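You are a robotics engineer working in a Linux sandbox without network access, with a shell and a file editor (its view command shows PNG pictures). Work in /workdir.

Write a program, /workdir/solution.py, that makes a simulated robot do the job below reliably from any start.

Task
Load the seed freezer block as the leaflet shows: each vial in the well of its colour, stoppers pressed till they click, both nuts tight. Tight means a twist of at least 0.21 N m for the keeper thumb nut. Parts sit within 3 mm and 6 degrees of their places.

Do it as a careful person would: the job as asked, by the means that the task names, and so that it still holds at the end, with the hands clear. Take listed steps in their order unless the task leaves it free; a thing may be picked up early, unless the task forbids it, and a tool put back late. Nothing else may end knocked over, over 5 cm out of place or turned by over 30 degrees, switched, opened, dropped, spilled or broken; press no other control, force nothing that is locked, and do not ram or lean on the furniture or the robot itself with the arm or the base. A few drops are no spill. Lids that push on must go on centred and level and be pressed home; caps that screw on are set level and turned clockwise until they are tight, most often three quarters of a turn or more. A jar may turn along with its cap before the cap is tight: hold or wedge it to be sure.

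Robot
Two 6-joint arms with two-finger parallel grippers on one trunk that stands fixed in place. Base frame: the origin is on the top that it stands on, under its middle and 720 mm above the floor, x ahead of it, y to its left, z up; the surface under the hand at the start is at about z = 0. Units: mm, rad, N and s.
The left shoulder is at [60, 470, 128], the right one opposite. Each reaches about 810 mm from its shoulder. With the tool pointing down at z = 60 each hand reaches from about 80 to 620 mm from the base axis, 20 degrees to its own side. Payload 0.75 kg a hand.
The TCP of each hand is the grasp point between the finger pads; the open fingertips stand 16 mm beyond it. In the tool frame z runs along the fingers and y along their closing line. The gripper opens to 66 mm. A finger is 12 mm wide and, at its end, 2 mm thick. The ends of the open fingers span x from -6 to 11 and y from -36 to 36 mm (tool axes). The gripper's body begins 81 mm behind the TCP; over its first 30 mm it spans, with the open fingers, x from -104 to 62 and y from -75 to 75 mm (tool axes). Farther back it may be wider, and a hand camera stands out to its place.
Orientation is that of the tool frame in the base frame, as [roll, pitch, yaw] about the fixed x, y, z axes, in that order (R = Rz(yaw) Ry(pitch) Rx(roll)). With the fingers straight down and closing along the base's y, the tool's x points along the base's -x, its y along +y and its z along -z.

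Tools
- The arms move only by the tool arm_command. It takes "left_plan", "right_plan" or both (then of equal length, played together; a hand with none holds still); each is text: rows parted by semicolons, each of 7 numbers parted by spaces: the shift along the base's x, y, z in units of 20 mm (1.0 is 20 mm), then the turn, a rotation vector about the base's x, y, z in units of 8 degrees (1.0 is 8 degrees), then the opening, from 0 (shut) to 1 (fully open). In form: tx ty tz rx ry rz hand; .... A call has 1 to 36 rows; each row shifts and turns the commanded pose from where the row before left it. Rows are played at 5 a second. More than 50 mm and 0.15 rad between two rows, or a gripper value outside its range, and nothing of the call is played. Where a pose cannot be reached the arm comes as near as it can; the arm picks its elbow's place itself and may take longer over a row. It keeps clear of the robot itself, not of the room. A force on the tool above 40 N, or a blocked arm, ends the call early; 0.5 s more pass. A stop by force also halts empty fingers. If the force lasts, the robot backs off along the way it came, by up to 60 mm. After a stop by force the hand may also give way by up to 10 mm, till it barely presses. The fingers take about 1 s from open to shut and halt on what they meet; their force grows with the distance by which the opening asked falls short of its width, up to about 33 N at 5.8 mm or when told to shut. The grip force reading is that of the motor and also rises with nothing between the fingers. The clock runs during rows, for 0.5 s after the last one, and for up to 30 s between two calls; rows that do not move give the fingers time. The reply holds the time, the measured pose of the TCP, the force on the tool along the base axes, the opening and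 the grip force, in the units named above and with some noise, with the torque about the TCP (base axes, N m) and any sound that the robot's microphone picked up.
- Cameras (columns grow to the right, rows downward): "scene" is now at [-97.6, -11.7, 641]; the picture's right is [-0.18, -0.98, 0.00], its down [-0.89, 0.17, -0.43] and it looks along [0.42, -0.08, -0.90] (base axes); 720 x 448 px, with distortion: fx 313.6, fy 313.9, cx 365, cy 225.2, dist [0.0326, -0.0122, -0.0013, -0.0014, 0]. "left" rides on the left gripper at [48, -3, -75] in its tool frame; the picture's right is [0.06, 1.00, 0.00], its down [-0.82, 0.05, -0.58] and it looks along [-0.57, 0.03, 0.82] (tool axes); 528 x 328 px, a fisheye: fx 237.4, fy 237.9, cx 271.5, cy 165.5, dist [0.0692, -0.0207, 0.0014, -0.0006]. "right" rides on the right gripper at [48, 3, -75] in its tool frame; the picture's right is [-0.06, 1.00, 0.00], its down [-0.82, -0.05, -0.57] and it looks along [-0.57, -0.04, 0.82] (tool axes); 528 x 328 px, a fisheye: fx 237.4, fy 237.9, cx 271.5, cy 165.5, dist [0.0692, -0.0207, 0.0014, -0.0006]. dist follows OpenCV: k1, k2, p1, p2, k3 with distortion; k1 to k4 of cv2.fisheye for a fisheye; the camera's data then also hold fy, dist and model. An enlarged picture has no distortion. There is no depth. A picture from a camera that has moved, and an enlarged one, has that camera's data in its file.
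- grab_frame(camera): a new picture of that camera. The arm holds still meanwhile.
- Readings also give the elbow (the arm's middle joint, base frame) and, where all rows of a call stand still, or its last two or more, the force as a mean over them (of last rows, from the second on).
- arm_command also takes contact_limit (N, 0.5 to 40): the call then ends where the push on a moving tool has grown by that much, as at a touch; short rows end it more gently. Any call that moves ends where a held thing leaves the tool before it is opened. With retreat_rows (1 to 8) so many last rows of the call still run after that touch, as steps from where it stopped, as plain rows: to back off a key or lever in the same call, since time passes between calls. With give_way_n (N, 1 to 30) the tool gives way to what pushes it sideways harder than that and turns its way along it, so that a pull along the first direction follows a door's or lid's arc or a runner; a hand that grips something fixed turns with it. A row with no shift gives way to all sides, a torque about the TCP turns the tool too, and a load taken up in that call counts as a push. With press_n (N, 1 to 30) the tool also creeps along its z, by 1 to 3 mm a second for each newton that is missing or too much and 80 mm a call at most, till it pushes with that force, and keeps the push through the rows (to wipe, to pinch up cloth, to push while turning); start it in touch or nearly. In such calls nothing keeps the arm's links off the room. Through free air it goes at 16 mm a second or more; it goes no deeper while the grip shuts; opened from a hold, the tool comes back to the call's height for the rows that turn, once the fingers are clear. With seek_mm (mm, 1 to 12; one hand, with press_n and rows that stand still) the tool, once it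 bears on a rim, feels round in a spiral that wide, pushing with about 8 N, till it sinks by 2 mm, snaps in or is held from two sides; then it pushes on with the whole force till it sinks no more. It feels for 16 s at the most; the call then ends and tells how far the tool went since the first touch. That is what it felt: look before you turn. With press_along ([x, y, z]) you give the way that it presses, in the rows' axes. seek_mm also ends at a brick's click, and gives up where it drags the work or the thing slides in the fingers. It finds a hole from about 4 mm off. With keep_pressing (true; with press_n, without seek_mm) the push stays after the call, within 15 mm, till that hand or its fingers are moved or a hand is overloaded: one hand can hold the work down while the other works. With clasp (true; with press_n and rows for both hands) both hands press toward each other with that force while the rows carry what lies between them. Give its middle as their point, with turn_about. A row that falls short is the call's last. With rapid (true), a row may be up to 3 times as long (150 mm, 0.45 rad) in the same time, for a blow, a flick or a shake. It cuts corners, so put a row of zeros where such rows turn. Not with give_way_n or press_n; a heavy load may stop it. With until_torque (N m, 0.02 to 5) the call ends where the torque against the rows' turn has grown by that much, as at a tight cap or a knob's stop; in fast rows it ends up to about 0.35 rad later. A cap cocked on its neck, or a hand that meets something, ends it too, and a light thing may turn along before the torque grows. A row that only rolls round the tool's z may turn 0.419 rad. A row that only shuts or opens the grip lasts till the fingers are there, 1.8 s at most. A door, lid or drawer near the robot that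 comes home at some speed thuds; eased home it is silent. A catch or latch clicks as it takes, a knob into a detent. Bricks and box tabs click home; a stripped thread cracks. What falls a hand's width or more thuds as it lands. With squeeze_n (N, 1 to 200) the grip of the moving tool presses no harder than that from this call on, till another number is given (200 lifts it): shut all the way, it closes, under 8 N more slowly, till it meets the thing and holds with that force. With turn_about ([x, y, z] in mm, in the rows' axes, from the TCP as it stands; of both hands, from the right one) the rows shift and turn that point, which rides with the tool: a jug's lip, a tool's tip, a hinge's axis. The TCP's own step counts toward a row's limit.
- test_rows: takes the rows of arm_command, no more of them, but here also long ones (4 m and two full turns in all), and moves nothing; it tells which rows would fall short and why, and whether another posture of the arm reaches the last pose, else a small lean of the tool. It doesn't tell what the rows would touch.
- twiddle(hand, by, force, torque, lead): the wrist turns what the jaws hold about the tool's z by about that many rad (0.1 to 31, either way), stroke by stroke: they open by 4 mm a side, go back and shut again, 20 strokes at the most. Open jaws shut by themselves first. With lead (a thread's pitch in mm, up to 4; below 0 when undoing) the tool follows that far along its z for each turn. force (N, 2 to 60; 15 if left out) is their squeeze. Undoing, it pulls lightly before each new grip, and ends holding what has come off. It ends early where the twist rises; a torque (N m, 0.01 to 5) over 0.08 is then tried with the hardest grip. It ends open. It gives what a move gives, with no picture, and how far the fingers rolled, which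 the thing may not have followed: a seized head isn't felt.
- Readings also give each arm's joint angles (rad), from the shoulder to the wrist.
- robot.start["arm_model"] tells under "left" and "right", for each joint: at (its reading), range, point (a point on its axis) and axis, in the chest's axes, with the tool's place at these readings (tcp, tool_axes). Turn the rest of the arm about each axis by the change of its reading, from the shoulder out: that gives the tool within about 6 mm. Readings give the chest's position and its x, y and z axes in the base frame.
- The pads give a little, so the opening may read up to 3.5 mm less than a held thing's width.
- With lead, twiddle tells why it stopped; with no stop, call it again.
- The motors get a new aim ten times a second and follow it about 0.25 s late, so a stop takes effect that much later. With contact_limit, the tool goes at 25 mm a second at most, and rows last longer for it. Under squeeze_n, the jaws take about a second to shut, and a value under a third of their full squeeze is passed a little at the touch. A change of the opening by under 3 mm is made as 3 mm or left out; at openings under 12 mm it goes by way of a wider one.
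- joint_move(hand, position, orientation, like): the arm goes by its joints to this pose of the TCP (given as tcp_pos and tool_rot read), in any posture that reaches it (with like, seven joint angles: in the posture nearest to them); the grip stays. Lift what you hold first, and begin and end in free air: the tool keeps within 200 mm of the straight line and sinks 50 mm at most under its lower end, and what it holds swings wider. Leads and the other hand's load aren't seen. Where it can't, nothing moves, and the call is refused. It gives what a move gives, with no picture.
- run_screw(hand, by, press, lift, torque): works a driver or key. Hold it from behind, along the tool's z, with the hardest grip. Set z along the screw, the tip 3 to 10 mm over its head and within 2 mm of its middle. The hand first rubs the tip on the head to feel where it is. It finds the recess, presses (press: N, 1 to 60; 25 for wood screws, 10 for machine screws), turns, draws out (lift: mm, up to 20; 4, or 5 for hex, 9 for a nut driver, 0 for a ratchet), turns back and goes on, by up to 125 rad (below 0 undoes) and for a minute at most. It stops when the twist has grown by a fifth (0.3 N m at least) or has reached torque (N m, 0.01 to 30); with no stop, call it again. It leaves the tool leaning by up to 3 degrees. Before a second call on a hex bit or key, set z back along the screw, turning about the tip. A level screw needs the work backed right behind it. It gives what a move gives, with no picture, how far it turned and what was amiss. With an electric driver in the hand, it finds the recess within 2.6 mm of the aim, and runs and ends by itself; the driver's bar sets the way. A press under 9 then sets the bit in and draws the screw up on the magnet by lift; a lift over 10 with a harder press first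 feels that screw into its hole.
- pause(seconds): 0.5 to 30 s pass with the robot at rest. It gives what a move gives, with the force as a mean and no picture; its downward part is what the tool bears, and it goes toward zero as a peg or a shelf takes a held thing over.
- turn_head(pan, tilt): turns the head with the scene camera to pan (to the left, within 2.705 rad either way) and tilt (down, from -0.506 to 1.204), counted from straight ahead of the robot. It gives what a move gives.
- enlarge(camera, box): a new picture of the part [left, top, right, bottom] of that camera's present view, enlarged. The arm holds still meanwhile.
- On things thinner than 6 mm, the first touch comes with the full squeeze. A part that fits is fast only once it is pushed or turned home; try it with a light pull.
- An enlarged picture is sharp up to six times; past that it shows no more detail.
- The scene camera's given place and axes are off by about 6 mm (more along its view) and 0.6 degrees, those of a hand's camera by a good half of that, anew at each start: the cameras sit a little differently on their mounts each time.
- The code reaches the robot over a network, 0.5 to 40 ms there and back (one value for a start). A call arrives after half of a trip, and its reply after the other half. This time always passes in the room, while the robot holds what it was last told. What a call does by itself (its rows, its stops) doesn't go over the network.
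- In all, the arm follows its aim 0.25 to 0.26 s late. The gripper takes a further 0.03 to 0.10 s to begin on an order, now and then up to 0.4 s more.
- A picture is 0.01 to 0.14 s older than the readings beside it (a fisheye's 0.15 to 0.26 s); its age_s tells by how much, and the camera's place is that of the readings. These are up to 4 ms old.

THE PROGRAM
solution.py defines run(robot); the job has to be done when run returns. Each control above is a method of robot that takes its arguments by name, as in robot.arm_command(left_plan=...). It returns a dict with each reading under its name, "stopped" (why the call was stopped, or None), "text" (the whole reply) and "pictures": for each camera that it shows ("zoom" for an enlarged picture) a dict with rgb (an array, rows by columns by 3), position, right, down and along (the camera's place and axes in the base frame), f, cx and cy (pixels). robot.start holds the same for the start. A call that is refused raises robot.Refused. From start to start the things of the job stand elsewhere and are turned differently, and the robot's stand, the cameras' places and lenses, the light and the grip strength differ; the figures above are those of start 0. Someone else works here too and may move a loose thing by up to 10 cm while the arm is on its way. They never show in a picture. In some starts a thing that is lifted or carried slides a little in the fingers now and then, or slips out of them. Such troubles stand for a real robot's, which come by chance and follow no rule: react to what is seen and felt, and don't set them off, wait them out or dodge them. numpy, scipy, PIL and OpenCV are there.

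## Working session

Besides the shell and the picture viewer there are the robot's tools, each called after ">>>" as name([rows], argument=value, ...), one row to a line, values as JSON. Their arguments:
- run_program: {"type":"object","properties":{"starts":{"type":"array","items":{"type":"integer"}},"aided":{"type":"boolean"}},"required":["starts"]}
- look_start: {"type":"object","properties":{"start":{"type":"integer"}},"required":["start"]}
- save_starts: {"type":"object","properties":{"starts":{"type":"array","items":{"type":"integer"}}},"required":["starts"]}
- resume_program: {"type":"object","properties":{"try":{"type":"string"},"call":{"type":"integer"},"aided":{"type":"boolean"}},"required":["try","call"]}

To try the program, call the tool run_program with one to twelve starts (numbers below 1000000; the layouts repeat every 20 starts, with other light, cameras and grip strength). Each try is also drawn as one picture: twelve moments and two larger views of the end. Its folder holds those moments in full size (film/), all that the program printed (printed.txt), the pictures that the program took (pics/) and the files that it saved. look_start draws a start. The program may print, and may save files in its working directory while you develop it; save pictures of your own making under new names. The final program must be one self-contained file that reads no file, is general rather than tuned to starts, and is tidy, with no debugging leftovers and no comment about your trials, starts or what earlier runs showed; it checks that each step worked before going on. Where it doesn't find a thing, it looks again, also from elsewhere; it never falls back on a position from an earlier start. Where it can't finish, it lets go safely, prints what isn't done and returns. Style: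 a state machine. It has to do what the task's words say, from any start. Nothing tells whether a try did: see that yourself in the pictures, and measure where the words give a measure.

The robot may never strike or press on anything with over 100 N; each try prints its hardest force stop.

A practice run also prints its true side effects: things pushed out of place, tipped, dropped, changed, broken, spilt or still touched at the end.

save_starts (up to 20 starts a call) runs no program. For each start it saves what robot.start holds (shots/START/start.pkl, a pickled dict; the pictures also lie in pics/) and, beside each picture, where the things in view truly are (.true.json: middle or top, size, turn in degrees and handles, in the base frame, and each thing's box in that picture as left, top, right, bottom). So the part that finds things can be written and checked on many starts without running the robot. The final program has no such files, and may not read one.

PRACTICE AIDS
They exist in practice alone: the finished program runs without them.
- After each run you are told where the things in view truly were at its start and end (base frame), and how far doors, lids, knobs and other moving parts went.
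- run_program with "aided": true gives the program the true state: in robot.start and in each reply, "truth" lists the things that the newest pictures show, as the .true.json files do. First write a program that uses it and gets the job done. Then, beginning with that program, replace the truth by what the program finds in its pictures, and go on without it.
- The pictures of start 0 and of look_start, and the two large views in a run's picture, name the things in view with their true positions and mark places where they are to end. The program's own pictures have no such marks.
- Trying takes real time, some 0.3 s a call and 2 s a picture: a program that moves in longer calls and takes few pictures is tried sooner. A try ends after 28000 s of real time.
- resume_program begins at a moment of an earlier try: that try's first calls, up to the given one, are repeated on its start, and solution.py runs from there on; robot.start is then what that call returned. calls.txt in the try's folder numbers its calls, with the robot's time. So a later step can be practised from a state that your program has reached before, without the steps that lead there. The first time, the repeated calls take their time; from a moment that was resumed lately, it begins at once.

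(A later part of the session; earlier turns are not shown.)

```bash
cd /workdir && cat src/40_arm.py src/45_calib.py src/50_world.py
```

```text
# ---------------------------------------------------------------- the arms

FULL_OPENING = 66.0
# Cuts through a finger, in the tool's axes: z, least x, greatest x, thickness.
FINGER_SECTIONS = np.array([(16.0, -4.0, 9.0, 2.5), (-42.0, -18.0, 22.0, 27.0), (-70.0, -18.0, 22.0, 27.0)])

# The joints are springs with dry friction, which grows with the weight that they bear.
STIFFNESS = np.array([150.0, 140.0, 215.0, 40.0, 90.0, 18.0])    # N m / rad
FRICTION = np.array([0.38, 1.2, 1.3, 0.085, 0.33, 0.04])          # N m
FRICTION_SHARE = np.array([0.0, 0.15, 0.0, 0.0, 0.0, 0.0])
UNDERRATED = np.array([0.0, 0.08, 0.0, 0.0, 0.0, 0.0])           # of the weight, what shows in the readings
SAG = np.array([0.0, 0.0028, 0.0016, 0.0, 0.0, 0.0])             # rad / N m of weight


def finger_hulls(width):
    """The corners of the two fingers, in the tool's axes."""
    return [np.array([(x, side * (width / 2 + y), z) for z, back, front, thick in FINGER_SECTIONS
                      for x in (back, front) for y in (0, thick)]) for side in (-1, 1)]


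class Arm:
    """Moves one arm by its true tool pose, which is the reading corrected by the calibration."""

    # Calibration: joint offsets (6), give of the joints under their load (6), camera mount (6).
    USUAL = np.r_[np.zeros(9), 0.004, 0.0055, np.zeros(7)]
    SPREAD = np.array([0.012, 0.012, 0.015, 0.035, 0.035, 0.035,
                       1e-5, 0.001, 0.002, 0.004, 0.004, 1e-5,
                       2.5, 2.5, 2.5, 0.006, 0.006, 0.006])

    def __init__(self, robot, side):
        self.robot, self.side, self.reply = robot, side, robot.start
        self.kin = Kinematics(robot.start["arm_model"][side], robot.start["chest position"])
        self.lens = robot.start["pictures"][side]
        self.mount = inverse(self.reading()) @ camera_pose(self.lens)
        self.errors = self.USUAL.copy()
        self.opening = min(self.read("grip_width"), FULL_OPENING)
        self.sounds = ""
        self.feel_aim()

    # readings

    def read(self, name):
        return self.reply[f"{self.side}_{name}"]

    def reading(self):
        return pose(self.read("tcp_pos"), Rotation.from_euler("xyz", self.read("tool_rot")).as_matrix())

    def motors(self):
        return self.kin.joints(self.reading())

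    def motor_torques(self):
        """What the motors give beyond holding the arm's weight."""
        q = self.motors()
        wrist = self.kin.links(q)[1]
        return (UNDERRATED * self.kin.weight_torques(q) - self.kin.axes(q)[0] @ self.read("torque")
                - self.kin.torques(q, wrist, np.array(self.read("wrist_force"))))

    # calibration

    def joint_errors(self, q, errors):
        return errors[:6] + errors[6:12] * self.kin.weight_torques(q)

    def true_tool(self, motors):
        return self.kin.tool(motors + self.joint_errors(motors, self.errors))

    def true_camera(self, motors, errors):
        return self.kin.tool(motors + self.joint_errors(motors, errors)) @ self.mount @ small_pose(errors[12:])

    def camera_mount(self):
        return self.mount @ small_pose(self.errors[12:])

    def tool(self):
        return self.true_tool(self.motors())

    def motors_for(self, tool):
        q = self.kin.joints(tool)
        return q - self.joint_errors(q - self.joint_errors(q, self.errors), self.errors)

    # pictures

    def look(self, points, solids=()):
        """An enlarged picture of some points, which the solids may hide."""
        tool = self.tool()
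        camera = tool @ self.camera_mount()
        picture = self.robot.enlarge(camera=self.side, box=box_around(self.lens, carry(inverse(camera), points)))
        return HandView(picture["pictures"]["zoom"], camera, tool, self.read("grip_width"), solids)

    # motion

    def call(self, control, **arguments):
        self.reply = getattr(self.robot, control)(**arguments)
        self.sounds += str(self.reply.get("heard") or "")
        return self.reply["stopped"]

    def friction(self, q):
        return FRICTION + FRICTION_SHARE * np.abs(self.kin.weight_torques(q))

    def command(self, q, torques):
        """The commanded joint angles with which the motors give these torques at these angles."""
        return q + torques / STIFFNESS - SAG * self.kin.weight_torques(q)

    def drag(self):
        """The part of the springs' torques that friction can bear; the motors' readings tell it roughly."""
        q, felt = self.motors(), self.motor_torques()
        springs = np.clip((self.aim - self.command(q, 0)) * STIFFNESS, felt - FRICTION, felt + FRICTION)
        return np.clip(springs, -self.friction(q), self.friction(q))

    def feel_aim(self):
        """Tells the command from the motors' torques, after the robot has set it by itself."""
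        self.aim = self.command(self.motors(), self.motor_torques())

    def play(self, commands, **options):
        """Plays commanded joint angles, one set a row. Returns why it was stopped, if it was."""
        rows, last = [], self.kin.tool(self.aim)
        for tool in self.kin.tool(np.array(commands)):
            step = np.r_[tool[:3, 3] - last[:3, 3], turn_vector(tool[:3, :3] @ last[:3, :3].T)]
            parts = int(max(np.linalg.norm(step[:3]) / 49, np.linalg.norm(step[3:]) / 0.145)) + 1
            row = np.r_[step[:3] / parts / 20, np.degrees(step[3:]) / parts / 8, self.opening / FULL_OPENING]
            rows += [" ".join(f"{v:.5f}" for v in row)] * parts
            last = tool
        for first in range(0, len(rows), 36):
            stopped = self.call("arm_command", **{f"{self.side}_plan": "; ".join(rows[first:first + 36])}, **options)
            if stopped:
                self.feel_aim()
                return stopped
        self.aim = np.array(commands[-1])
        return None

    def follow(self, tools, push=None, **options):
        """Goes through poses, leading each joint by as much as its friction holds it back.

        Without push the way is free. With it, the tool may bear on something, with these
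        forces (one for all poses, or one for each).
        """
        tools, q, drag, commands = np.array(tools), self.motors(), self.drag(), []
        forces = np.broadcast_to(0.0 if push is None else push, (len(tools), 3))
        for goal, tool, force in zip(self.motors_for(tools), tools, forces):
            drag = np.clip(drag + 8 * STIFFNESS * (goal - q), -self.friction(goal), self.friction(goal))
            commands.append(self.command(goal, drag + self.kin.torques(goal, tool[:3, 3], force)))
            q = goal
        stopped = self.play(commands + commands[-1:], **options)
        if push is None and not stopped:
            self.aim = self.command(self.motors(), self.drag())
        return stopped

    def move(self, goal, step=12.0, **options):
        return self.follow(line(self.tool(), goal, step), **options)

    def settle(self, goal, sideways=0.5, upright=1.5, point=(0, 0, 0), tries=5):
        """Brings a point of the tool to where it is at the goal."""
        for _ in range(tries):
            miss = carry(self.tool(), point) - carry(goal, point)
            if np.linalg.norm(miss[:2]) < sideways and abs(miss[2]) < upright:
                break
            self.move(goal, 8.0)

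    def press(self, tool, force):
        """Bears down with a force, from a pose in touch. The joints' friction is taken to resist it."""
        q = self.motors_for(tool)
        torques = self.kin.torques(q, tool[:3, 3], -force * UP)
        return self.play([self.command(q, torques + self.friction(q) * np.tanh(torques / self.friction(q) / 2))] * 3)

    def wait(self, rows=1, **options):
        """Keeps the command, while the fingers go to their opening."""
        plan = "; ".join([f"0 0 0 0 0 0 {self.opening / FULL_OPENING:.4f}"] * rows)
        return self.call("arm_command", **{f"{self.side}_plan": plan}, **options)

    def open_to(self, width, rows=1, **options):
        self.opening = float(np.clip(width, 0, FULL_OPENING))
        return self.wait(rows, **options)


class Calibration:
    """Fits the arms' errors, the scene camera's pose and the block's pose to all views of the rings."""

    SCENE_SPREAD = np.array([5.0, 5.0, 7.0, 0.009, 0.009, 0.009])
    SLOP = np.diag(np.array([0.35, 0.35, 0.35, 0.002, 0.002, 0.002]) ** 2)

    def __init__(self, arms):
        self.arms = list(arms)
        self.scene_error = np.zeros(6)
        self.block_places = []      # x, y and yaw; one more whenever the block turns out to have moved
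        self.sightings = {source: [] for source in (*self.arms, "scene")}

    @property
    def block(self):
        return flat_pose(*self.block_places[-1])

    def new_block_place(self, where):
        self.block_places.append(np.array([where[0, 3], where[1, 3], yaw_of(where)]))

    def add(self, source, told, view, fit):
        """A sighting of the block. Told are an arm's motor angles, or the scene camera's given pose."""
        spread = np.linalg.inv(fit.information + 1e-4 * np.eye(6)) + self.SLOP
        self.sightings[source].append((told, inverse(view.camera) @ fit.pose, len(self.block_places) - 1,
                                       np.linalg.inv(np.linalg.cholesky(spread))))

    def misses(self, source, errors, places):
        if not self.sightings[source]:
            return np.zeros((0, 6))
        told, seen, place, whiten = (np.array(column) for column in zip(*self.sightings[source]))
        cameras = told @ small_pose(errors) if source == "scene" else source.true_camera(told, errors)
        x, y, yaw = places[place].T
        blocks = pose(np.column_stack([x, y, 0 * x]), about(2, yaw))
        return (whiten @ pose_vector(inverse(blocks) @ cameras @ seen)[..., None])[..., 0]

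    def solve(self):
        sources = [*self.arms, "scene"]
        values = np.concatenate([*(arm.errors for arm in self.arms), self.scene_error, *self.block_places])
        usual = np.concatenate([*(arm.USUAL for arm in self.arms), np.zeros(6), *self.block_places])
        spread = np.concatenate([*(arm.SPREAD for arm in self.arms), self.SCENE_SPREAD,
                                 np.tile([200.0, 200.0, 2.0], len(self.block_places))])

        def all_misses(v):
            *errors, places = np.split(v, [18, 36, 42])
            return np.vstack([self.misses(s, e, places.reshape(-1, 3)) for s, e in zip(sources, errors)])

        for _ in range(3):
            misses = all_misses(values)
            weights = np.repeat(1 / np.sqrt(1 + (misses ** 2).sum(1) / 30), 6)
            slopes = np.column_stack([(all_misses(values + 1e-3 * step) - misses).ravel() / 1e-3 * weights
                                      for step in np.diag(spread)])
            values = values - spread * np.linalg.solve(
                slopes.T @ slopes + np.eye(len(values)), slopes.T @ (misses.ravel() * weights) + (values - usual) / spread)
        self.arms[0].errors, self.arms[1].errors, self.scene_error, places = np.split(values, [18, 36, 42])
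        self.block_places = list(places.reshape(-1, 3))


# ---------------------------------------------------------------- what stands on the table

class Solid:
    """A box with rounded upright corners; all corner, it is a cylinder. A clear one is taken to hide nothing."""

    def __init__(self, where, half, low, high, corner=0.0, clear=False):
        self.pose = where @ pose((0, 0, (low + high) / 2))
        self.core = np.array([half[0] - corner, half[1] - corner, (high - low) / 2])
        self.corner, self.clear = corner, clear
        extent = np.abs(self.pose[:3, :3]) @ (self.core + [corner, corner, 0])
        self.bounds = self.pose[:3, 3] - extent, self.pose[:3, 3] + extent

    def distance(self, points):
        x, y, z = np.moveaxis(np.abs((points - self.pose[:3, 3]) @ self.pose[:3, :3]) - self.core, -1, 0)
        flat = np.hypot(np.maximum(x, 0), np.maximum(y, 0)) + np.minimum(np.maximum(x, y), 0) - self.corner
        return np.hypot(np.maximum(flat, 0), np.maximum(z, 0)) + np.minimum(np.maximum(flat, z), 0)

    def hull(self):
        rim = circle_points(self.corner, 0, 12 if self.corner else 1)
        return carry(self.pose, (box_hull(self.core, -self.core[2], self.core[2])[:, None] + rim).reshape(-1, 3))


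def cylinder(where, radius, low, high, clear=False):
    return Solid(where, (radius, radius), low, high, radius, clear)


def solids_of(kind, where):
    """The simple bodies that a thing is made of."""
    if kind == "block":
        studs = [cylinder(where @ flat_pose(*stud), *part) for stud in STUDS
                 for part in ((6.0, BLOCK_TOP, STUD_SHOULDER), (3.0, STUD_SHOULDER, STUD_TOP))]
        return [Solid(where, BLOCK_HALF, 0, BLOCK_TOP), *studs]
    if kind == "plate":
        return [Solid(where, PLATE_HALF, 0, PLATE_THICKNESS),
                Solid(where, HANDLE_HALF, PLATE_THICKNESS, HEIGHTS["plate"])]
    if kind == "rack":
        return [Solid(where, RACK_HALF, 0, RACK_TOP)]
    if kind == "leaflet":
        sheet = where @ pose(rotation=about(1, LEAFLET_LEAN))
        return [Solid(sheet, (2, LEAFLET_HALF[0]), 0, 2 * LEAFLET_HALF[1]),
                Solid(where @ pose((150, 0, 0)), (150, LEAFLET_HALF[0]), 0, 5)]
    return [cylinder(where, *part) for part in SHAPES[kind]]


def robot_solids(arms):
    """The foot and the leaning pole of the scene camera, and the bases of the arms."""
    origin, pole = pose(), pose((0, 0, 150), about(1, -0.18))
    bases = [cylinder(flat_pose(*arm.kin.shoulder[:2]), *part) for arm in arms
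             for part in ((107, 0, 14), (72, 0, 90), (55, 0, 160))]
    return [cylinder(origin, 55, 0, 65), Solid(origin, (38, 38), 0, 95, 6), cylinder(origin, 34, 0, 160),
            cylinder(pole, 22, 0, 420, clear=True), *bases]


def hulls_of(solids):
    return [solid.hull() for solid in solids if not solid.clear]


def distance_to(solids, points, most=20.0):
    """How far points are from the nearest solid, up to some distance."""
    flat = np.reshape(points, (-1, 3))
    x, y, z = flat.T.copy()
    distances = np.full(len(flat), most, float)
    for solid in solids:
        low, high = solid.bounds[0] - most, solid.bounds[1] + most
        near = np.flatnonzero((z < high[2]) & (x > low[0]) & (x < high[0]) & (y > low[1]) & (y < high[1]))
        distances[near] = np.minimum(distances[near], solid.distance(flat[near]))
    return distances.reshape(np.shape(points)[:-1])


@dataclass(eq=False)
class Part:
    kind: str
    pose: np.ndarray
    colour: str = None      # of a vial's label

    @property
    def name(self):
        return f"{self.colour} {self.kind}" if self.colour else self.kind

    @property
    def middle(self):
        return carry(self.pose, HEIGHTS[self.kind] / 2 * UP)

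    def solids(self):
        return solids_of(self.kind, self.pose)


class World:
    """Where everything was seen last."""

    def __init__(self, arms):
        self.robot_solids = robot_solids(arms)
        self.table = None       # a map of its top
        self.places = {}        # the poses of the block, the rack and the leaflet
        self.loose = []
        self.seated = []        # their poses are in the block's axes
        self.bad_poses = []     # of a tool, from which the present step has failed

    @property
    def block(self):
        return self.places["block"]

    def load_solids(self):
        return [solid for part in self.seated for solid in solids_of(part.kind, self.block @ part.pose)]

    def solids(self, without=()):
        """All obstacles but for some places, given by name, and some loose parts."""
        return (self.robot_solids + self.load_solids()
                + [solid for kind, where in self.places.items() if kind not in without for solid in solids_of(kind, where)]
                + [solid for part in self.loose if part not in without for solid in part.solids()])

    def nearest(self, name, place):
        """The loose parts of a name, the nearest first."""
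        return sorted((part for part in self.loose if part.name == name), key=lambda part: np.linalg.norm(part.middle - place))

    def update(self, scan):
        """Takes in what a picture shows. A known part stays unless its place is plainly empty."""
        known = [part for part in self.loose if not scan.bare(part)]
        self.loose = list(known)
        for new in scan.parts():
            old = next((part for part in known if apart(part.pose, new.pose) < 20), None)
            stock = sum(step.name == new.name for step in STEPS)
            if old and old.name == new.name:
                old.pose = new.pose
            elif not old and sum(part.name == new.name for part in known + self.seated) < stock:
                self.loose.append(new)
```

```bash
cd /workdir && cat src/60_plan.py dev/trace.py dev/hooks.py dev/summ.py dev/seg.py dev/show.py dev/lib.py
```

```text
# ---------------------------------------------------------------- planning

@dataclass(frozen=True)
class Grip:
    height: float       # of the part's point that comes between the pads
    depth: float        # of that point beyond the TCP
    width: float        # what the fingers read when they hold the part

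    @property
    def opening(self):
        return self.width + 13


GRIPS = {"vial": Grip(46, 6, 22.6), "cartridge": Grip(54, 6, 22.6), "stopper": Grip(14, 8.5, 23.8),
         "nut": Grip(11, 10.5, 26.2), "plate": Grip(17, 9, 13.0)}
CARRY_HEIGHT = 125.0    # of a part's underside
TILTS = (0.0, 0.15, -0.15, 0.3, -0.3, 0.42, -0.42, 0.52, -0.52, 0.62, -0.62, 0.72)
CLOCKWISE = -np.arange(48) * np.pi / 24
LEAST_ELBOW = 0.55
TOO_COSTLY = 60.0


def grip_pose(kind, tilt):
    """The pose of the tool in the axes of a part that it grips."""
    grip, rotation = GRIPS[kind], tool_rotation(0.0, tilt)
    return pose(grip.height * UP - rotation @ [2.5, 0, grip.depth], rotation)


def clear_of(kind):
    """How far above its grip on a part the hand is clear of that."""
    return HEIGHTS[kind] - GRIPS[kind].height + 26


def lattice(*ticks):
    return np.stack(np.meshgrid(*ticks), -1).reshape(-1, len(ticks))


BODY_POINTS = np.vstack([lattice(np.linspace(-104, 62, 10), np.linspace(-75, 75, 9), [-81.0]),
                         lattice(np.linspace(-104, 62, 7), np.linspace(-75, 75, 6), [-120.0]),
                         lattice(np.linspace(30, 70, 4), np.linspace(-22, 22, 4), [-60.0])])


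def finger_points(width):
    z, back, front, thick = FINGER_SECTIONS[::-1].T
    return np.vstack([lattice(np.linspace(np.interp(at, z, back), np.interp(at, z, front), 4),
                              np.outer((-1, 1), width / 2 + np.array([0, np.interp(at, z, thick)])).ravel(), [at])
                      for at in (16, 9, 2, -6, -14, -22, -31, -42, -56)])


def part_points(kind):
    """Points on the outside of a part."""
    if kind == "plate":
        return lattice(np.linspace(-1, 1, 22) * PLATE_HALF[0], np.linspace(-1, 1, 7) * PLATE_HALF[1], [0.0])
    return np.vstack([circle_points(radius, z, 8) for radius, *ends in SHAPES[kind] for z in ends])


def clearance(arm, tools, width, solids, load=np.zeros((0, 3))):
    """The room that is left around the hand, its load and the forearm, beyond what they may be off."""
    points = np.vstack([BODY_POINTS, finger_points(width), load])
    placed = carry(tools, points)
    room = distance_to(solids, placed, 40) - 1.5 - 0.04 * np.linalg.norm(points, axis=1)
    over_table = placed[..., :len(BODY_POINTS), 2] - 7
    barred = cylinder(flat_pose(*arm.kin.shoulder[:2]), 121, -50, 100)      # the robot keeps its fingers out of this
    off_base = distance_to([barred], carry(tools, finger_points(width + 40)), 40)
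    elbow, wrist, _ = arm.kin.links(arm.kin.joints(tools))
    forearm = wrist[..., None, :] + np.linspace(0, 0.8, 6)[:, None] * (elbow - wrist)[..., None, :]
    return np.concatenate([room, over_table, off_base, distance_to(solids, forearm, 80) - 45], -1).min(-1)


def wrist_of(arm, tools):
    """The wrist's place as seen from the shoulder."""
    return tools[..., :3, 3] - arm.kin.hand * tools[..., :3, 2] - arm.kin.shoulder


def raised(arm, tools, rise):
    """Poses straight above others, or nearer to the shoulder where the arm is too short for that."""
    tools = shifted(tools, np.multiply.outer(rise, UP))
    wrist, kin = wrist_of(arm, tools), arm.kin
    longest = kin.upper ** 2 + kin.fore ** 2 + 2 * kin.upper * kin.fore * np.cos(LEAST_ELBOW)
    excess = np.hypot(wrist[..., 0], wrist[..., 1]) - np.sqrt(np.maximum(longest - wrist[..., 2] ** 2, 0))
    return shifted(tools, -unit(wrist * [1, 1, 0]) * np.maximum(excess, 0)[..., None])


def strain(arm, tools):
    """The cost of the postures for some poses; a stretched arm is hard to aim."""
    q = arm.kin.joints(tools)
    cost = (np.maximum(1.0 - q[..., 2], 0) / 0.22) ** 2 + (q[..., 3] / 0.7) ** 2 + 0.03 * q[..., 5] ** 2
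    return np.where((arm.kin.slack(q) > 0.08) & (q[..., 2] > LEAST_ELBOW), cost, np.inf)


def ways_in(arm, part, where, grip, world):
    """The poses of a tool with some grip on a part at a pose, turned step by step about its axis, and their costs."""
    tools = where @ pose(rotation=about(2, CLOCKWISE[::24] if part.kind == "plate" else CLOCKWISE)) @ grip
    costs = strain(arm, tools)
    fit = np.isfinite(costs)
    if fit.any():
        rises = (CARRY_HEIGHT - where[2, 3]) * np.array([0, 0.1, 0.25, 0.5, 1])
        way = raised(arm, tools[fit][:, None], rises)
        reached = arm.kin.slack(arm.kin.joints(way)).min(1) > 0.03
        room = clearance(arm, way, GRIPS[part.kind].opening, world.solids(without=[part])).min(1)
        costs[fit] += np.where(reached, 4 * np.exp(-room / 2.5), np.inf)
    for bad in world.bad_poses:
        costs += 6 * np.exp(-((pose_vector(inverse(bad) @ tools) / [25, 25, 25, 0.3, 0.3, 0.6]) ** 2).sum(1))
    return tools, costs


def ways_to_take(arm, part, grip, world):
    return ways_in(arm, part, part.pose, grip, world)


def ways_to_put(arm, part, where, grip, world):
    """As ways_in. A nut over the block must have room for its first turn as well."""
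    tools, costs = ways_in(arm, part, where, grip, world)
    if part.kind == "nut" and where[2, 3] > BLOCK_TOP:
        costs = costs + 0.2 * np.max([np.roll(costs, -k) for k in range(8)], 0)
    return tools, costs


@dataclass
class Plan:
    """How one hand moves a part: to its seat, or to a spot on the table within the other hand's reach."""
    cost: float
    hand: "Hand"
    part: Part
    grip: np.ndarray
    spot: np.ndarray = None


def plan_move(hands, part, target, world):
    """The cheapest way for one hand to take a part and, if a pose is given, to put it there."""
    best = Plan(np.inf, None, part, None)
    for tilt in TILTS:
        grip = grip_pose(part.kind, tilt)
        for hand in hands:
            cost = (tilt / (0.35 if tilt > 0 else 0.27)) ** 2
            if cost < best.cost:
                cost += ways_to_take(hand, part, grip, world)[1].min()
            if cost < best.cost and target is not None:
                cost += ways_to_put(hand, part, target, grip, world)[1].min()
            if cost < best.cost:
                best = Plan(cost, hand, part, grip)
    return best


def free_spots(part, world, ranking):
    """Flat poses with room for a part, in the order of a ranking of places, and well apart."""
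    places = GRID[::8, ::8][ndimage.binary_erosion(world.table, iterations=25)[::8, ::8]]
    solids, given = world.solids(without=[part]), []
    yaws = np.arange(8) * np.pi / 8 if part.kind == "plate" else np.zeros(1)
    for place in places[np.argsort(ranking(places))]:
        if all(np.linalg.norm(place - other) > 40 for other in given):
            spots = pose(place, about(2, yaws))
            roomy = spots[distance_to(solids, carry(spots, part_points(part.kind)), 40).min(1) > 32]
            given += [place] * bool(len(roomy))
            yield from roomy


@contextmanager
def moved(part, where):
    """Supposes a part to be elsewhere for a while."""
    real, part.pose = part.pose, where
    yield
    part.pose = real


def plan_relay(hands, part, seat, world):
    """The plan for moving a part to a spot from which it is easy to bring to its seat, with the cost of both."""
    def farther_shoulder(places):
        return np.max([np.linalg.norm(places - hand.kin.shoulder, axis=1) for hand in hands], 0)

    best = Plan(np.inf, None, part, None)
    for spot in islice(free_spots(part, world, farther_shoulder), 14 if part.kind == "plate" else 4):
        first = plan_move(hands, part, spot, world)
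        if first.cost + 3 < best.cost:
            with moved(part, spot):
                cost = first.cost + 3 + plan_move(hands, part, seat, world).cost
            if cost < best.cost:
                best = Plan(cost, first.hand, part, first.grip, spot)
    return best


def plan_step(hands, part, seat, world):
    """The plan for bringing a part to its seat, or the first half of it if it must be set down on the way."""
    direct = plan_move(hands, part, seat, world)
    return direct if direct.cost < 9 else min(direct, plan_relay(hands, part, seat, world), key=lambda plan: plan.cost)


def plan_clearing(hands, steps, world):
    """The plan for moving a part aside that would be hemmed in by the next step, or None."""
    loaded = copy(world)
    loaded.seated = world.seated + [Part(steps[0].kind, steps[0].home)]
    for part in world.loose:
        later = [step for step in steps[1:] if step.name == part.name]
        if later and distance_to(solids_of("block", world.block), part.middle, 200) < 130:
            cost = plan_move(hands, part, None, loaded).cost
            if cost > 12 and plan_move(hands, part, None, world).cost < cost - 3:
                plan = plan_relay(hands, part, world.block @ later[-1].seat, world)
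                if plan.cost < TOO_COSTLY:
                    return plan
    return None


def plan_stroke(hands, nut, world):
    """The hand and the first pose for the longest clockwise turn of a nut on its stud."""
    best = (-np.inf, None, None)
    for hand in hands:
        for tilt in TILTS:
            tools, costs = ways_to_take(hand, nut, grip_pose("nut", tilt), world)
            lengths = np.cumprod([np.roll(costs < 6, -k) for k in range(len(costs))], 0).sum(0)
            merits = np.where(lengths > 3, np.log(lengths + 1) - abs(tilt) - 0.08 * np.minimum(costs, 6), -np.inf)
            if merits.max() > best[0]:
                best = merits.max(), hand, tools[merits.argmax()]
    if best[1] is None:
        raise Trouble("neither hand has room to turn the nut")
    return best[1:]


def sweep(arm, start, goal):
    """Poses from one pose to another, with the wrist going round the shoulder. What is upright stays so."""
    (first, last), ends = arm.kin.joints(np.array([start, goal])), wrist_of(arm, np.array([start, goal]))
    spin = last[0] - first[0] - last[5] + first[5]
    rest = turn_vector(about(2, -spin) @ goal[:3, :3] @ start[:3, :3].T)
    radii = np.hypot(ends[:, 0], ends[:, 1])
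    length = np.linalg.norm([radii.max() * (last[0] - first[0]), radii[1] - radii[0], ends[1, 2] - ends[0, 2]])
    count = int(max(length / 27, (abs(spin) + np.linalg.norm(rest)) / 0.1)) + 3
    share = 0.5 - 0.5 * np.cos(np.pi * np.arange(count + 1) / count)
    waist, radius, height = (a + share * (b - a) for a, b in ((first[0], last[0]), radii, ends[:, 2]))
    rotations = about(2, share * spin) @ turn(share[:, None] * rest) @ start[:3, :3]
    wrists = arm.kin.shoulder + np.column_stack([radius * np.cos(waist), radius * np.sin(waist), height])
    return pose(wrists + arm.kin.hand * rotations[..., 2], rotations)


def route(arm, goal, width, solids, load):
    """A sweep to the goal, drawn in and lifted as far as needed to keep clear of things; None if none does."""
    plain = sweep(arm, arm.tool(), goal)
    bump = np.minimum(1.5 * np.sin(np.linspace(0, np.pi, len(plain))), 1)
    inward = -unit(wrist_of(arm, plain) * [1, 1, 0]) * bump[:, None]
    ends = clearance(arm, plain[[0, -1]], width, solids, load)
    wanted = np.minimum(8, np.where(np.arange(len(plain)) < len(plain) / 2, ends[0], ends[1]) - 1 + 9 * bump)
    best = (-5, None)
    for pull, rise in sorted(lattice([0, 30, 70, 120, 180, 250], [0, 25, 60]), key=sum):
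        tools = raised(arm, shifted(plain, pull * inward), rise * bump)
        q = arm.kin.joints(tools)
        if arm.kin.slack(q[2:]).min() > -0.1 and np.abs(np.diff(q, axis=0)).max() < 1:
            spare = (clearance(arm, tools, width, solids, load) - wanted).min()
            if spare >= 0:
                return tools[1:]
            if spare > best[0]:
                best = spare, tools[1:]
    return best[1]


def calibration_poses(arm, world, count, random):
    """Poses above the studs' height from which the hand camera sees the rings, chosen to tell the most."""
    block, n = world.block, 3000
    centre = block[:3, 3] + BLOCK_TOP * UP
    places = centre + np.column_stack([random.uniform(-220, 220, (n, 2)), random.uniform(120, 190, n)])
    heading = np.arctan2(*(places - arm.kin.shoulder)[:, 1::-1].T)
    rotations = (about(2, heading) @ about(0, random.uniform(-0.25, 0.25, n))
                 @ about(1, np.pi - random.uniform(-0.15, 0.45, n)) @ about(2, random.uniform(-2.4, 2.4, n)))
    tools = pose(places, rotations)
    q = arm.kin.joints(tools)
    rings = carry(block, [(*well, BLOCK_TOP) for well in WELLS.values()])
    local = carry(inverse(tools @ arm.mount), rings)
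    pixels = lens_pixels(arm.lens, local) / arm.lens["rgb"].shape[1::-1]
    distance = np.linalg.norm(local.mean(1), axis=1)
    good = ((arm.kin.slack(q) > 0.05) & (q[:, 2] > 0.7) & (np.abs(pixels[..., 0] - 0.5) < 0.3).all(1)
            & (pixels[..., 1] > 0.03).all(1) & (pixels[..., 1] < 0.62).all(1) & (distance < 330))
    good[good] = clearance(arm, tools[good], FULL_OPENING, world.solids()) > 25
    q, tools, distance = q[good], tools[good], distance[good]
    cameras = arm.true_camera(q, arm.USUAL)
    slopes = np.stack([pose_vector(inverse(block) @ arm.true_camera(q, arm.USUAL + 1e-3 * step) @ inverse(cameras) @ block)
                       for step in np.diag(arm.SPREAD)], -1) / 1e-3
    slopes /= np.array([0.4, 0.4, 0.5, 0.005, 0.005, 0.003])[:, None] * (distance / 200)[:, None, None] ** 2
    gains, known, chosen = np.swapaxes(slopes, 1, 2) @ slopes, np.eye(len(arm.SPREAD)), []
    for _ in range(min(count, len(q))):
        chosen.append(np.linalg.slogdet(known + gains)[1].argmax())
        known = known + gains[chosen[-1]]
    return tools[sorted(chosen, key=lambda i: q[i, 5])]
# ---- tracing of the state machine (development only)
STATES="get_ready calibrate search choose sight_studs approach grasp carry set_down insert press press_tips turn_nut regrip tighten release check recover give_up finish".split()
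import traceback as _tb
_KEEP=[True]
def _truth(name,near):
    L=[t for t in (_SPY[0].truth or []) if name in t['name']]
    if not L: return None
    t=min(L,key=lambda t:np.linalg.norm(np.array(t['centre'][:2])-near[:2])); return np.array(t['centre']),t['yaw'],t['tilt']
def _small(view):
    ok,b=cv2.imencode('.jpg',np.clip(view.rgb,0,255).astype(np.uint8),[1,93]); return b
def keep(name,view,**k):
    if hasattr(view,'tool'): k.update(tool=view.tool,width=view.width,solids=[dict(s.__dict__) for s in view.solids])
    _pickle.dump(dict(f=view.f,centre=view.centre,camera=view.camera,jpg=_small(view),covered=cv2.imencode('.png',view.covered)[1],**k),open('v_%04d_%s.pkl'%(_SPY[0].n,name),'wb'))
_LAST={}
def _wrap(cls,name,after):
    f=getattr(cls,name)
    def g(s,*a,**k):
        _LAST.pop('fit',None); pre=_LAST['pre']=dict(held=getattr(s,'held',None))
        try: r=f(s,*a,**k)
        except Trouble: after(s,'TROUBLE',pre,*a,**k); raise
        after(s,r,pre,*a,**k); return r
    setattr(cls,name,g)
_bf=best_fit
def best_fit(view,outline,guesses,*a,**k):
    f=_bf(view,outline,guesses,*a,**k); _LAST['fit']=(view,f,guesses); return f
def _a_find(s,r,pre,part,reach,rises=0):
    v,f,where=_LAST['fit']; t=_truth(part.kind,f.pose[:3,3])
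    dbg('  find',part.name,'off',pv(inverse(where)@f.pose)[[0,1,2,5]],'at',f.pose[:3,3],'%.2f'%f.share,f.count,'' if t is None else 'truth %s %s'%(t[0],t[2]),'NONE' if r is None else '')
    keep('find',v,where=where,fit=f.pose,kind=part.name)
def _a_load(s,r,pre):
    if 'fit' not in _LAST: return
    v,f,where=_LAST['fit']; H=inverse(s.tool())@f.pose
    dbg('  load',s.part.kind,'chg',pv(inverse(pre['held'])@H)[:5],'grip pt',carry(H,GRIPS[s.part.kind].height*UP),'lean %.1f'%np.degrees(lean_of(f.pose)),'z %.1f'%f.pose[2,3],'%.2f'%f.share,f.count,'w',s.read('grip_width'))
    keep('load',v,where=where,fit=f.pose,kind=s.part.name)
def _a_block(s,r,pre,outline,reach,spread):
    v,f,where=_LAST['fit']; dbg('  block',s.side,reach,pv(inverse(s.world.block)@f.pose),'%.2f'%f.share,f.count)
    keep('block',v,where=where,fit=f.pose,kind='rings' if outline is rings_outline else 'block')
def _a_settle(s,r,pre,goal,sideways=0,upright=0,point=(0,0,0),tries=0): dbg('  settled',carry(s.tool(),point)-carry(goal,point),'q',s.motors())
def _a_press(s,r,pre,tool,force): dbg('  press',force,'F',s.read('wrist_force'),'at',(s.load() if s.part else s.tool())[:3,3],s.sounds)
_wrap(Hand,'find',_a_find); _wrap(Hand,'sight_load',_a_load); _wrap(Hand,'sight_block',_a_block); _wrap(Hand,'settle',_a_settle); _wrap(Hand,'press',_a_press)
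_fl=Hand.follow
def _follow(s,tools,push=None,**k):
    r=_fl(s,tools,push,**k)
    if push is not None: dbg('  push',np.array(push)[2],len(tools),'miss',s.tool()[:3,3]-tools[-1][:3,3],'load',s.load()[:3,3] if s.part else '','F',s.read('wrist_force'),'tq %.2f q6 %.2f'%(s.motor_torques()[5],s.motors()[5]),s.sounds)
    return r
Hand.follow=_follow
_up=World.update
def _update(w,scan):
    old=list(w.loose); was={id(p):p.pose for p in old}; _up(w,scan); out=[]
    for p in w.loose:
        if id(p) in was and apart(was[id(p)],p.pose)<4: continue
        t=_truth(p.kind,p.middle)
        out.append('%s%s%s%s'%(p.name,p.middle[:2].round(),' d%.0f'%apart(was[id(p)],p.pose) if id(p) in was else ' NEW','' if t is None else ' e%.0f'%np.linalg.norm(t[0][:2]-p.middle[:2])))
    gone=['%s%s'%(o.name,o.middle[:2].round()) for o in old if o not in w.loose]
    dbg('  scan',len(old),'->',len(w.loose),'; '.join(out) if old else {k:sum(p.kind==k for p in w.loose) for k in HEIGHTS},'GONE' if gone else '',*gone)
    keep('scan',scan.view,marks=[carry(p.pose,part_points(p.kind)) for p in w.loose],world=(w.places,[(p.kind,p.pose,p.colour) for p in old],[(p.kind,p.pose,p.colour) for p in w.seated]),window=scan.window)
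World.update=_update
def _state(name):
    f=getattr(Job,name)
    def g(s,*a):
        if not a:
            s.state=name
            if name in('choose','recover','regrip','insert','grasp'): checkpoint(name,s)
            dbg('==',name,s.steps[0].words if s.steps else '','t=%.0f'%_SPY[0].t,'cpu %.0f'%_time.process_time(),'real %.0f'%(_time.time()-_T0))
            if globals().get('_STOP') and _STOP(s,name): raise SystemExit
        try: r=f(s,*a)
        except Trouble as e: dbg('TROUBLE',e); raise
        if name=='choose' and r in('approach','sight_studs'): p=s.plan; dbg('  plan',p.hand.side,'%.1f'%p.cost,'tilt %.2f'%np.arctan2(p.grip[0,2],-p.grip[2,2]),p.part.middle,'' if p.spot is None else 'SPOT %s'%p.spot[:2,3])
        return r
    setattr(Job,name,g)
import inspect as _inspect, re as _re
for _n in STATES: 
    if hasattr(Job,_n): _state(_n)
_T0=_time.time()
def run(robot):
    robot=Spy(robot)
    try:
        if _STATE:
            job=restore(); st=job.state
            _first=Job.get_ready; Job.get_ready=lambda s:(setattr(Job,'get_ready',_first),st)[1]
            job.run()
        else: Job(robot).run()
    except SystemExit: pass
    except Exception: dbg(_tb.format_exc()); print(_tb.format_exc()[-600:])
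    save_log(robot)
# ---- development only
import pickle as _pickle, time as _time, base64 as _b64, zlib as _zlib, io as _io
np.set_printoptions(precision=2, suppress=True, linewidth=170)
_LOG=[]; _SPY=[None]; _STATE=None
def dbg(*a):
    with open('dbg.txt','a') as f: print('[%d]'%(_SPY[0].n if _SPY[0] else 0),*a,file=f)
class Spy:
    def __init__(s,r): s._r=r; s.start=r.start; s.Refused=r.Refused; s.n=0; s.truth=r.start.get('truth'); s.t=0; _SPY[0]=s
    def __getattr__(s,name):
        fn=getattr(s._r,name)
        def call(**k):
            r=fn(**k); s.n+=1
            if r.get('truth'): s.truth=r['truth']
            s.t=r.get('t',s.t)
            _LOG.append((s.n,name,k,{a:v for a,v in r.items() if a!='pictures'}))
            if r.get('stopped'): dbg('STOPPED',name,r['stopped'])
            return r
        return call
class _P(_pickle.Pickler):
    def persistent_id(s,o):
        if isinstance(o,Spy): return 'robot'
        if isinstance(o,type) and o.__name__ in globals() and globals()[o.__name__] is o and o.__module__==Spy.__module__: return 'class '+o.__name__
    def reducer_override(s,o):
        if type(o).__module__==Spy.__module__ and not isinstance(o,(type,Spy)) and hasattr(o,'__dict__') and not callable(o): return (_new,(type(o).__name__,),o.__dict__)
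        return NotImplemented
def _new(name): return object.__new__(globals()[name])
class _P(_pickle.Pickler):
    def persistent_id(s,o):
        if isinstance(o,Spy): return 'robot'
        if o is _new: return 'new'
        if isinstance(o,np.ndarray) and o.ndim==3 and o.size>100000: return ('img',o.shape)
    def reducer_override(s,o):
        if type(o).__name__ in globals() and globals()[type(o).__name__] is type(o) and type(o).__module__==Spy.__module__: return (_new,(type(o).__name__,),o.__dict__)
        return NotImplemented
class _U(_pickle.Unpickler):
    def persistent_load(s,i): return _SPY[0] if i=='robot' else _new if i=='new' else np.zeros(i[1],np.uint8)
def checkpoint(name,obj):
    with open('ck_%s_%d.pkl'%(name,_SPY[0].n),'wb') as f: _P(f).dump((_SPY[0].n,obj))
def restore():
    n,obj=_U(_io.BytesIO(_zlib.decompress(_b64.b64decode(_STATE)))).load(); _SPY[0].n=n; return obj
def save_log(r):
    _pickle.dump(_LOG,open('calls.pkl','wb')); _pickle.dump(r.start,open('start.pkl','wb'))
def pv(T): return pose_vector(T)*[1,1,1,57.3,57.3,57.3]
import sys,re,pickle,numpy as np
for run in sys.argv[1:]:
    T=open(run+'/dbg.txt').read().splitlines(); out=[]
    st=[l for l in T if ' == ' in l]
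    print(run.split('/')[-1],st[-1][:80])
    cur=''
    for i,l in enumerate(T):
        if ' == ' in l: cur=l.split(' == ')[1].split(' t=')[0]
        if 'TROUBLE' in l or 'Error' in l or ('STOPPED' in l and 'torque' not in l) or 'GONE' in l or 'SPOT' in l: print('    ',cur,'|',l[:150])
        m=re.search(r'load \w+ chg \[([^\]]*)\]',l)
        if m:
            c=np.array(m.group(1).split(),float)
            if np.abs(c[:3]).max()>3 or np.abs(c[3:]).max()>4: print('    ',cur,'|',l[:150])
    txt='\n'.join(T)
    segs=re.split(r'\n(?=\[\d+\] == )',txt); ins=[(s.count('settled'),s.split(' == ')[1].split(' t=')[0]) for s in segs if '== insert' in s[:30]]
    print('     pecks',[(n,w[11:]) for n,w in ins if n>1],'presses',[s.count('  press ') for s in segs if '== press' in s[:30]],'strokes',txt.count('== turn_nut'),'twists',[re.findall(r'tq (\S+)',s)[-2:] for s in segs if '== tighten' in s[:30]])
import sys,re
txt=open(sys.argv[1]+'/dbg.txt').read(); segs=re.split(r'\n(?=\[\d+\] == )',txt); n=int(sys.argv[3]) if len(sys.argv)>3 else 1; k=0
for i,s in enumerate(segs):
    if sys.argv[2] in s.split('\n')[0]:
        for t in segs[i:i+n]:
            for l in t.split('\n'):
                l=re.sub(r' +',' ',l); l=re.sub(r' tq \S+ q6 \S+','',l) if 'turn_nut' not in t[:40] and 'tighten' not in t[:40] else l
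                print(l[:160])
        k+=1
        if k>=(int(sys.argv[4]) if len(sys.argv)>4 else 1): break
exec(open('/workdir/dev/lib.py').read())
def loadview(f):
    d=pickle.load(open(f,'rb'))
    if 'jpg' in d: d['rgb']=cv2.imdecode(d['jpg'],1); d['covered']=cv2.imdecode(d['covered'],0)
    v=object.__new__(HandView if 'solids' in d else View); v.tool,v.width=d.get('tool'),d.get('width'); v.solids=[object.__new__(Solid) for s in d.get('solids',[])]; [o.__dict__.update(s) for o,s in zip(v.solids,d.get('solids',[]))]; v.rgb=d['rgb'].astype(np.float32); v.f=d['f']; v.centre=d['centre']; v.camera=d['camera']; v.covered=d['covered']; v.size=np.array(v.rgb.shape[1::-1]); return v,d
def overlay(f,size=400):
    v,d=loadview(f); k=size/v.size[0]; img=cv2.resize(d['rgb'],None,fx=k,fy=k,interpolation=cv2.INTER_AREA if k<1 else cv2.INTER_CUBIC)
    img=(255*(img/255.)**.7).astype(np.uint8)
    cs,_=cv2.findContours(cv2.resize(v.covered,img.shape[1::-1],interpolation=cv2.INTER_NEAREST),cv2.RETR_LIST,cv2.CHAIN_APPROX_SIMPLE); cv2.drawContours(img,cs,-1,(255,255,0),1)
    if 'fit' in d:
        o=OUTLINES.get(d['kind'],block_outline); rows,px,n=outline_in_view(v,o,d['fit']); P=carry(d['fit'],rows[:,:3]); sh=v.shows(P); off,st=find_edges(v,px,n,rows[:,6:],1.5); ok=(st>.035)&(np.abs(off)<2); draw(v,P[sh&ok],img,(0,255,0),k); draw(v,P[sh&~ok],img,(255,0,0),k)
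    for P in d.get('marks',[]): draw(v,P,img,(0,255,255),k)
    cv2.putText(img,f.split('/')[-1][2:-4],(3,14),0,.45,(255,255,255),1)
    return img
if __name__=='__main__':
    size,cols=int(sys.argv[1]),int(sys.argv[2])
    save('a',sheet([overlay(f,size) for f in sys.argv[3:]],cols))
import sys,pickle,glob,json
exec(''.join(open(f).read() for f in sorted(glob.glob('/workdir/src/*.py'))))
np.set_printoptions(precision=2, suppress=True, linewidth=190)
class R: pass
def load(run):
    r=R(); r.start=pickle.load(open(run+'/start.pkl','rb')); return r,pickle.load(open(run+'/calls.pkl','rb'))
def picture(path):
    p=json.load(open(path.replace('.png','.json'))); p['rgb']=cv2.imread(path)[...,::-1].copy(); return p
def draw(view,pts,img,col=(255,0,0),k=1):
    for u in view.pixels(pts): cv2.circle(img,tuple(int(x) for x in ((u+.5)*k-.5)*16),8,col,-1,cv2.LINE_AA,4)
def save(name,img): cv2.imwrite('/workdir/tmp/'+name+'.png',np.clip(img,0,255).astype(np.uint8)[...,::-1])
def sheet(imgs,cols):
    h=max(i.shape[0] for i in imgs); w=max(i.shape[1] for i in imgs); rows=(len(imgs)+cols-1)//cols
    S=np.zeros((h*rows,w*cols,3),np.uint8)
    for n,i in enumerate(imgs): S[n//cols*h:n//cols*h+i.shape[0],n%cols*w:n%cols*w+i.shape[1]]=np.clip(i,0,255)
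    return S
```

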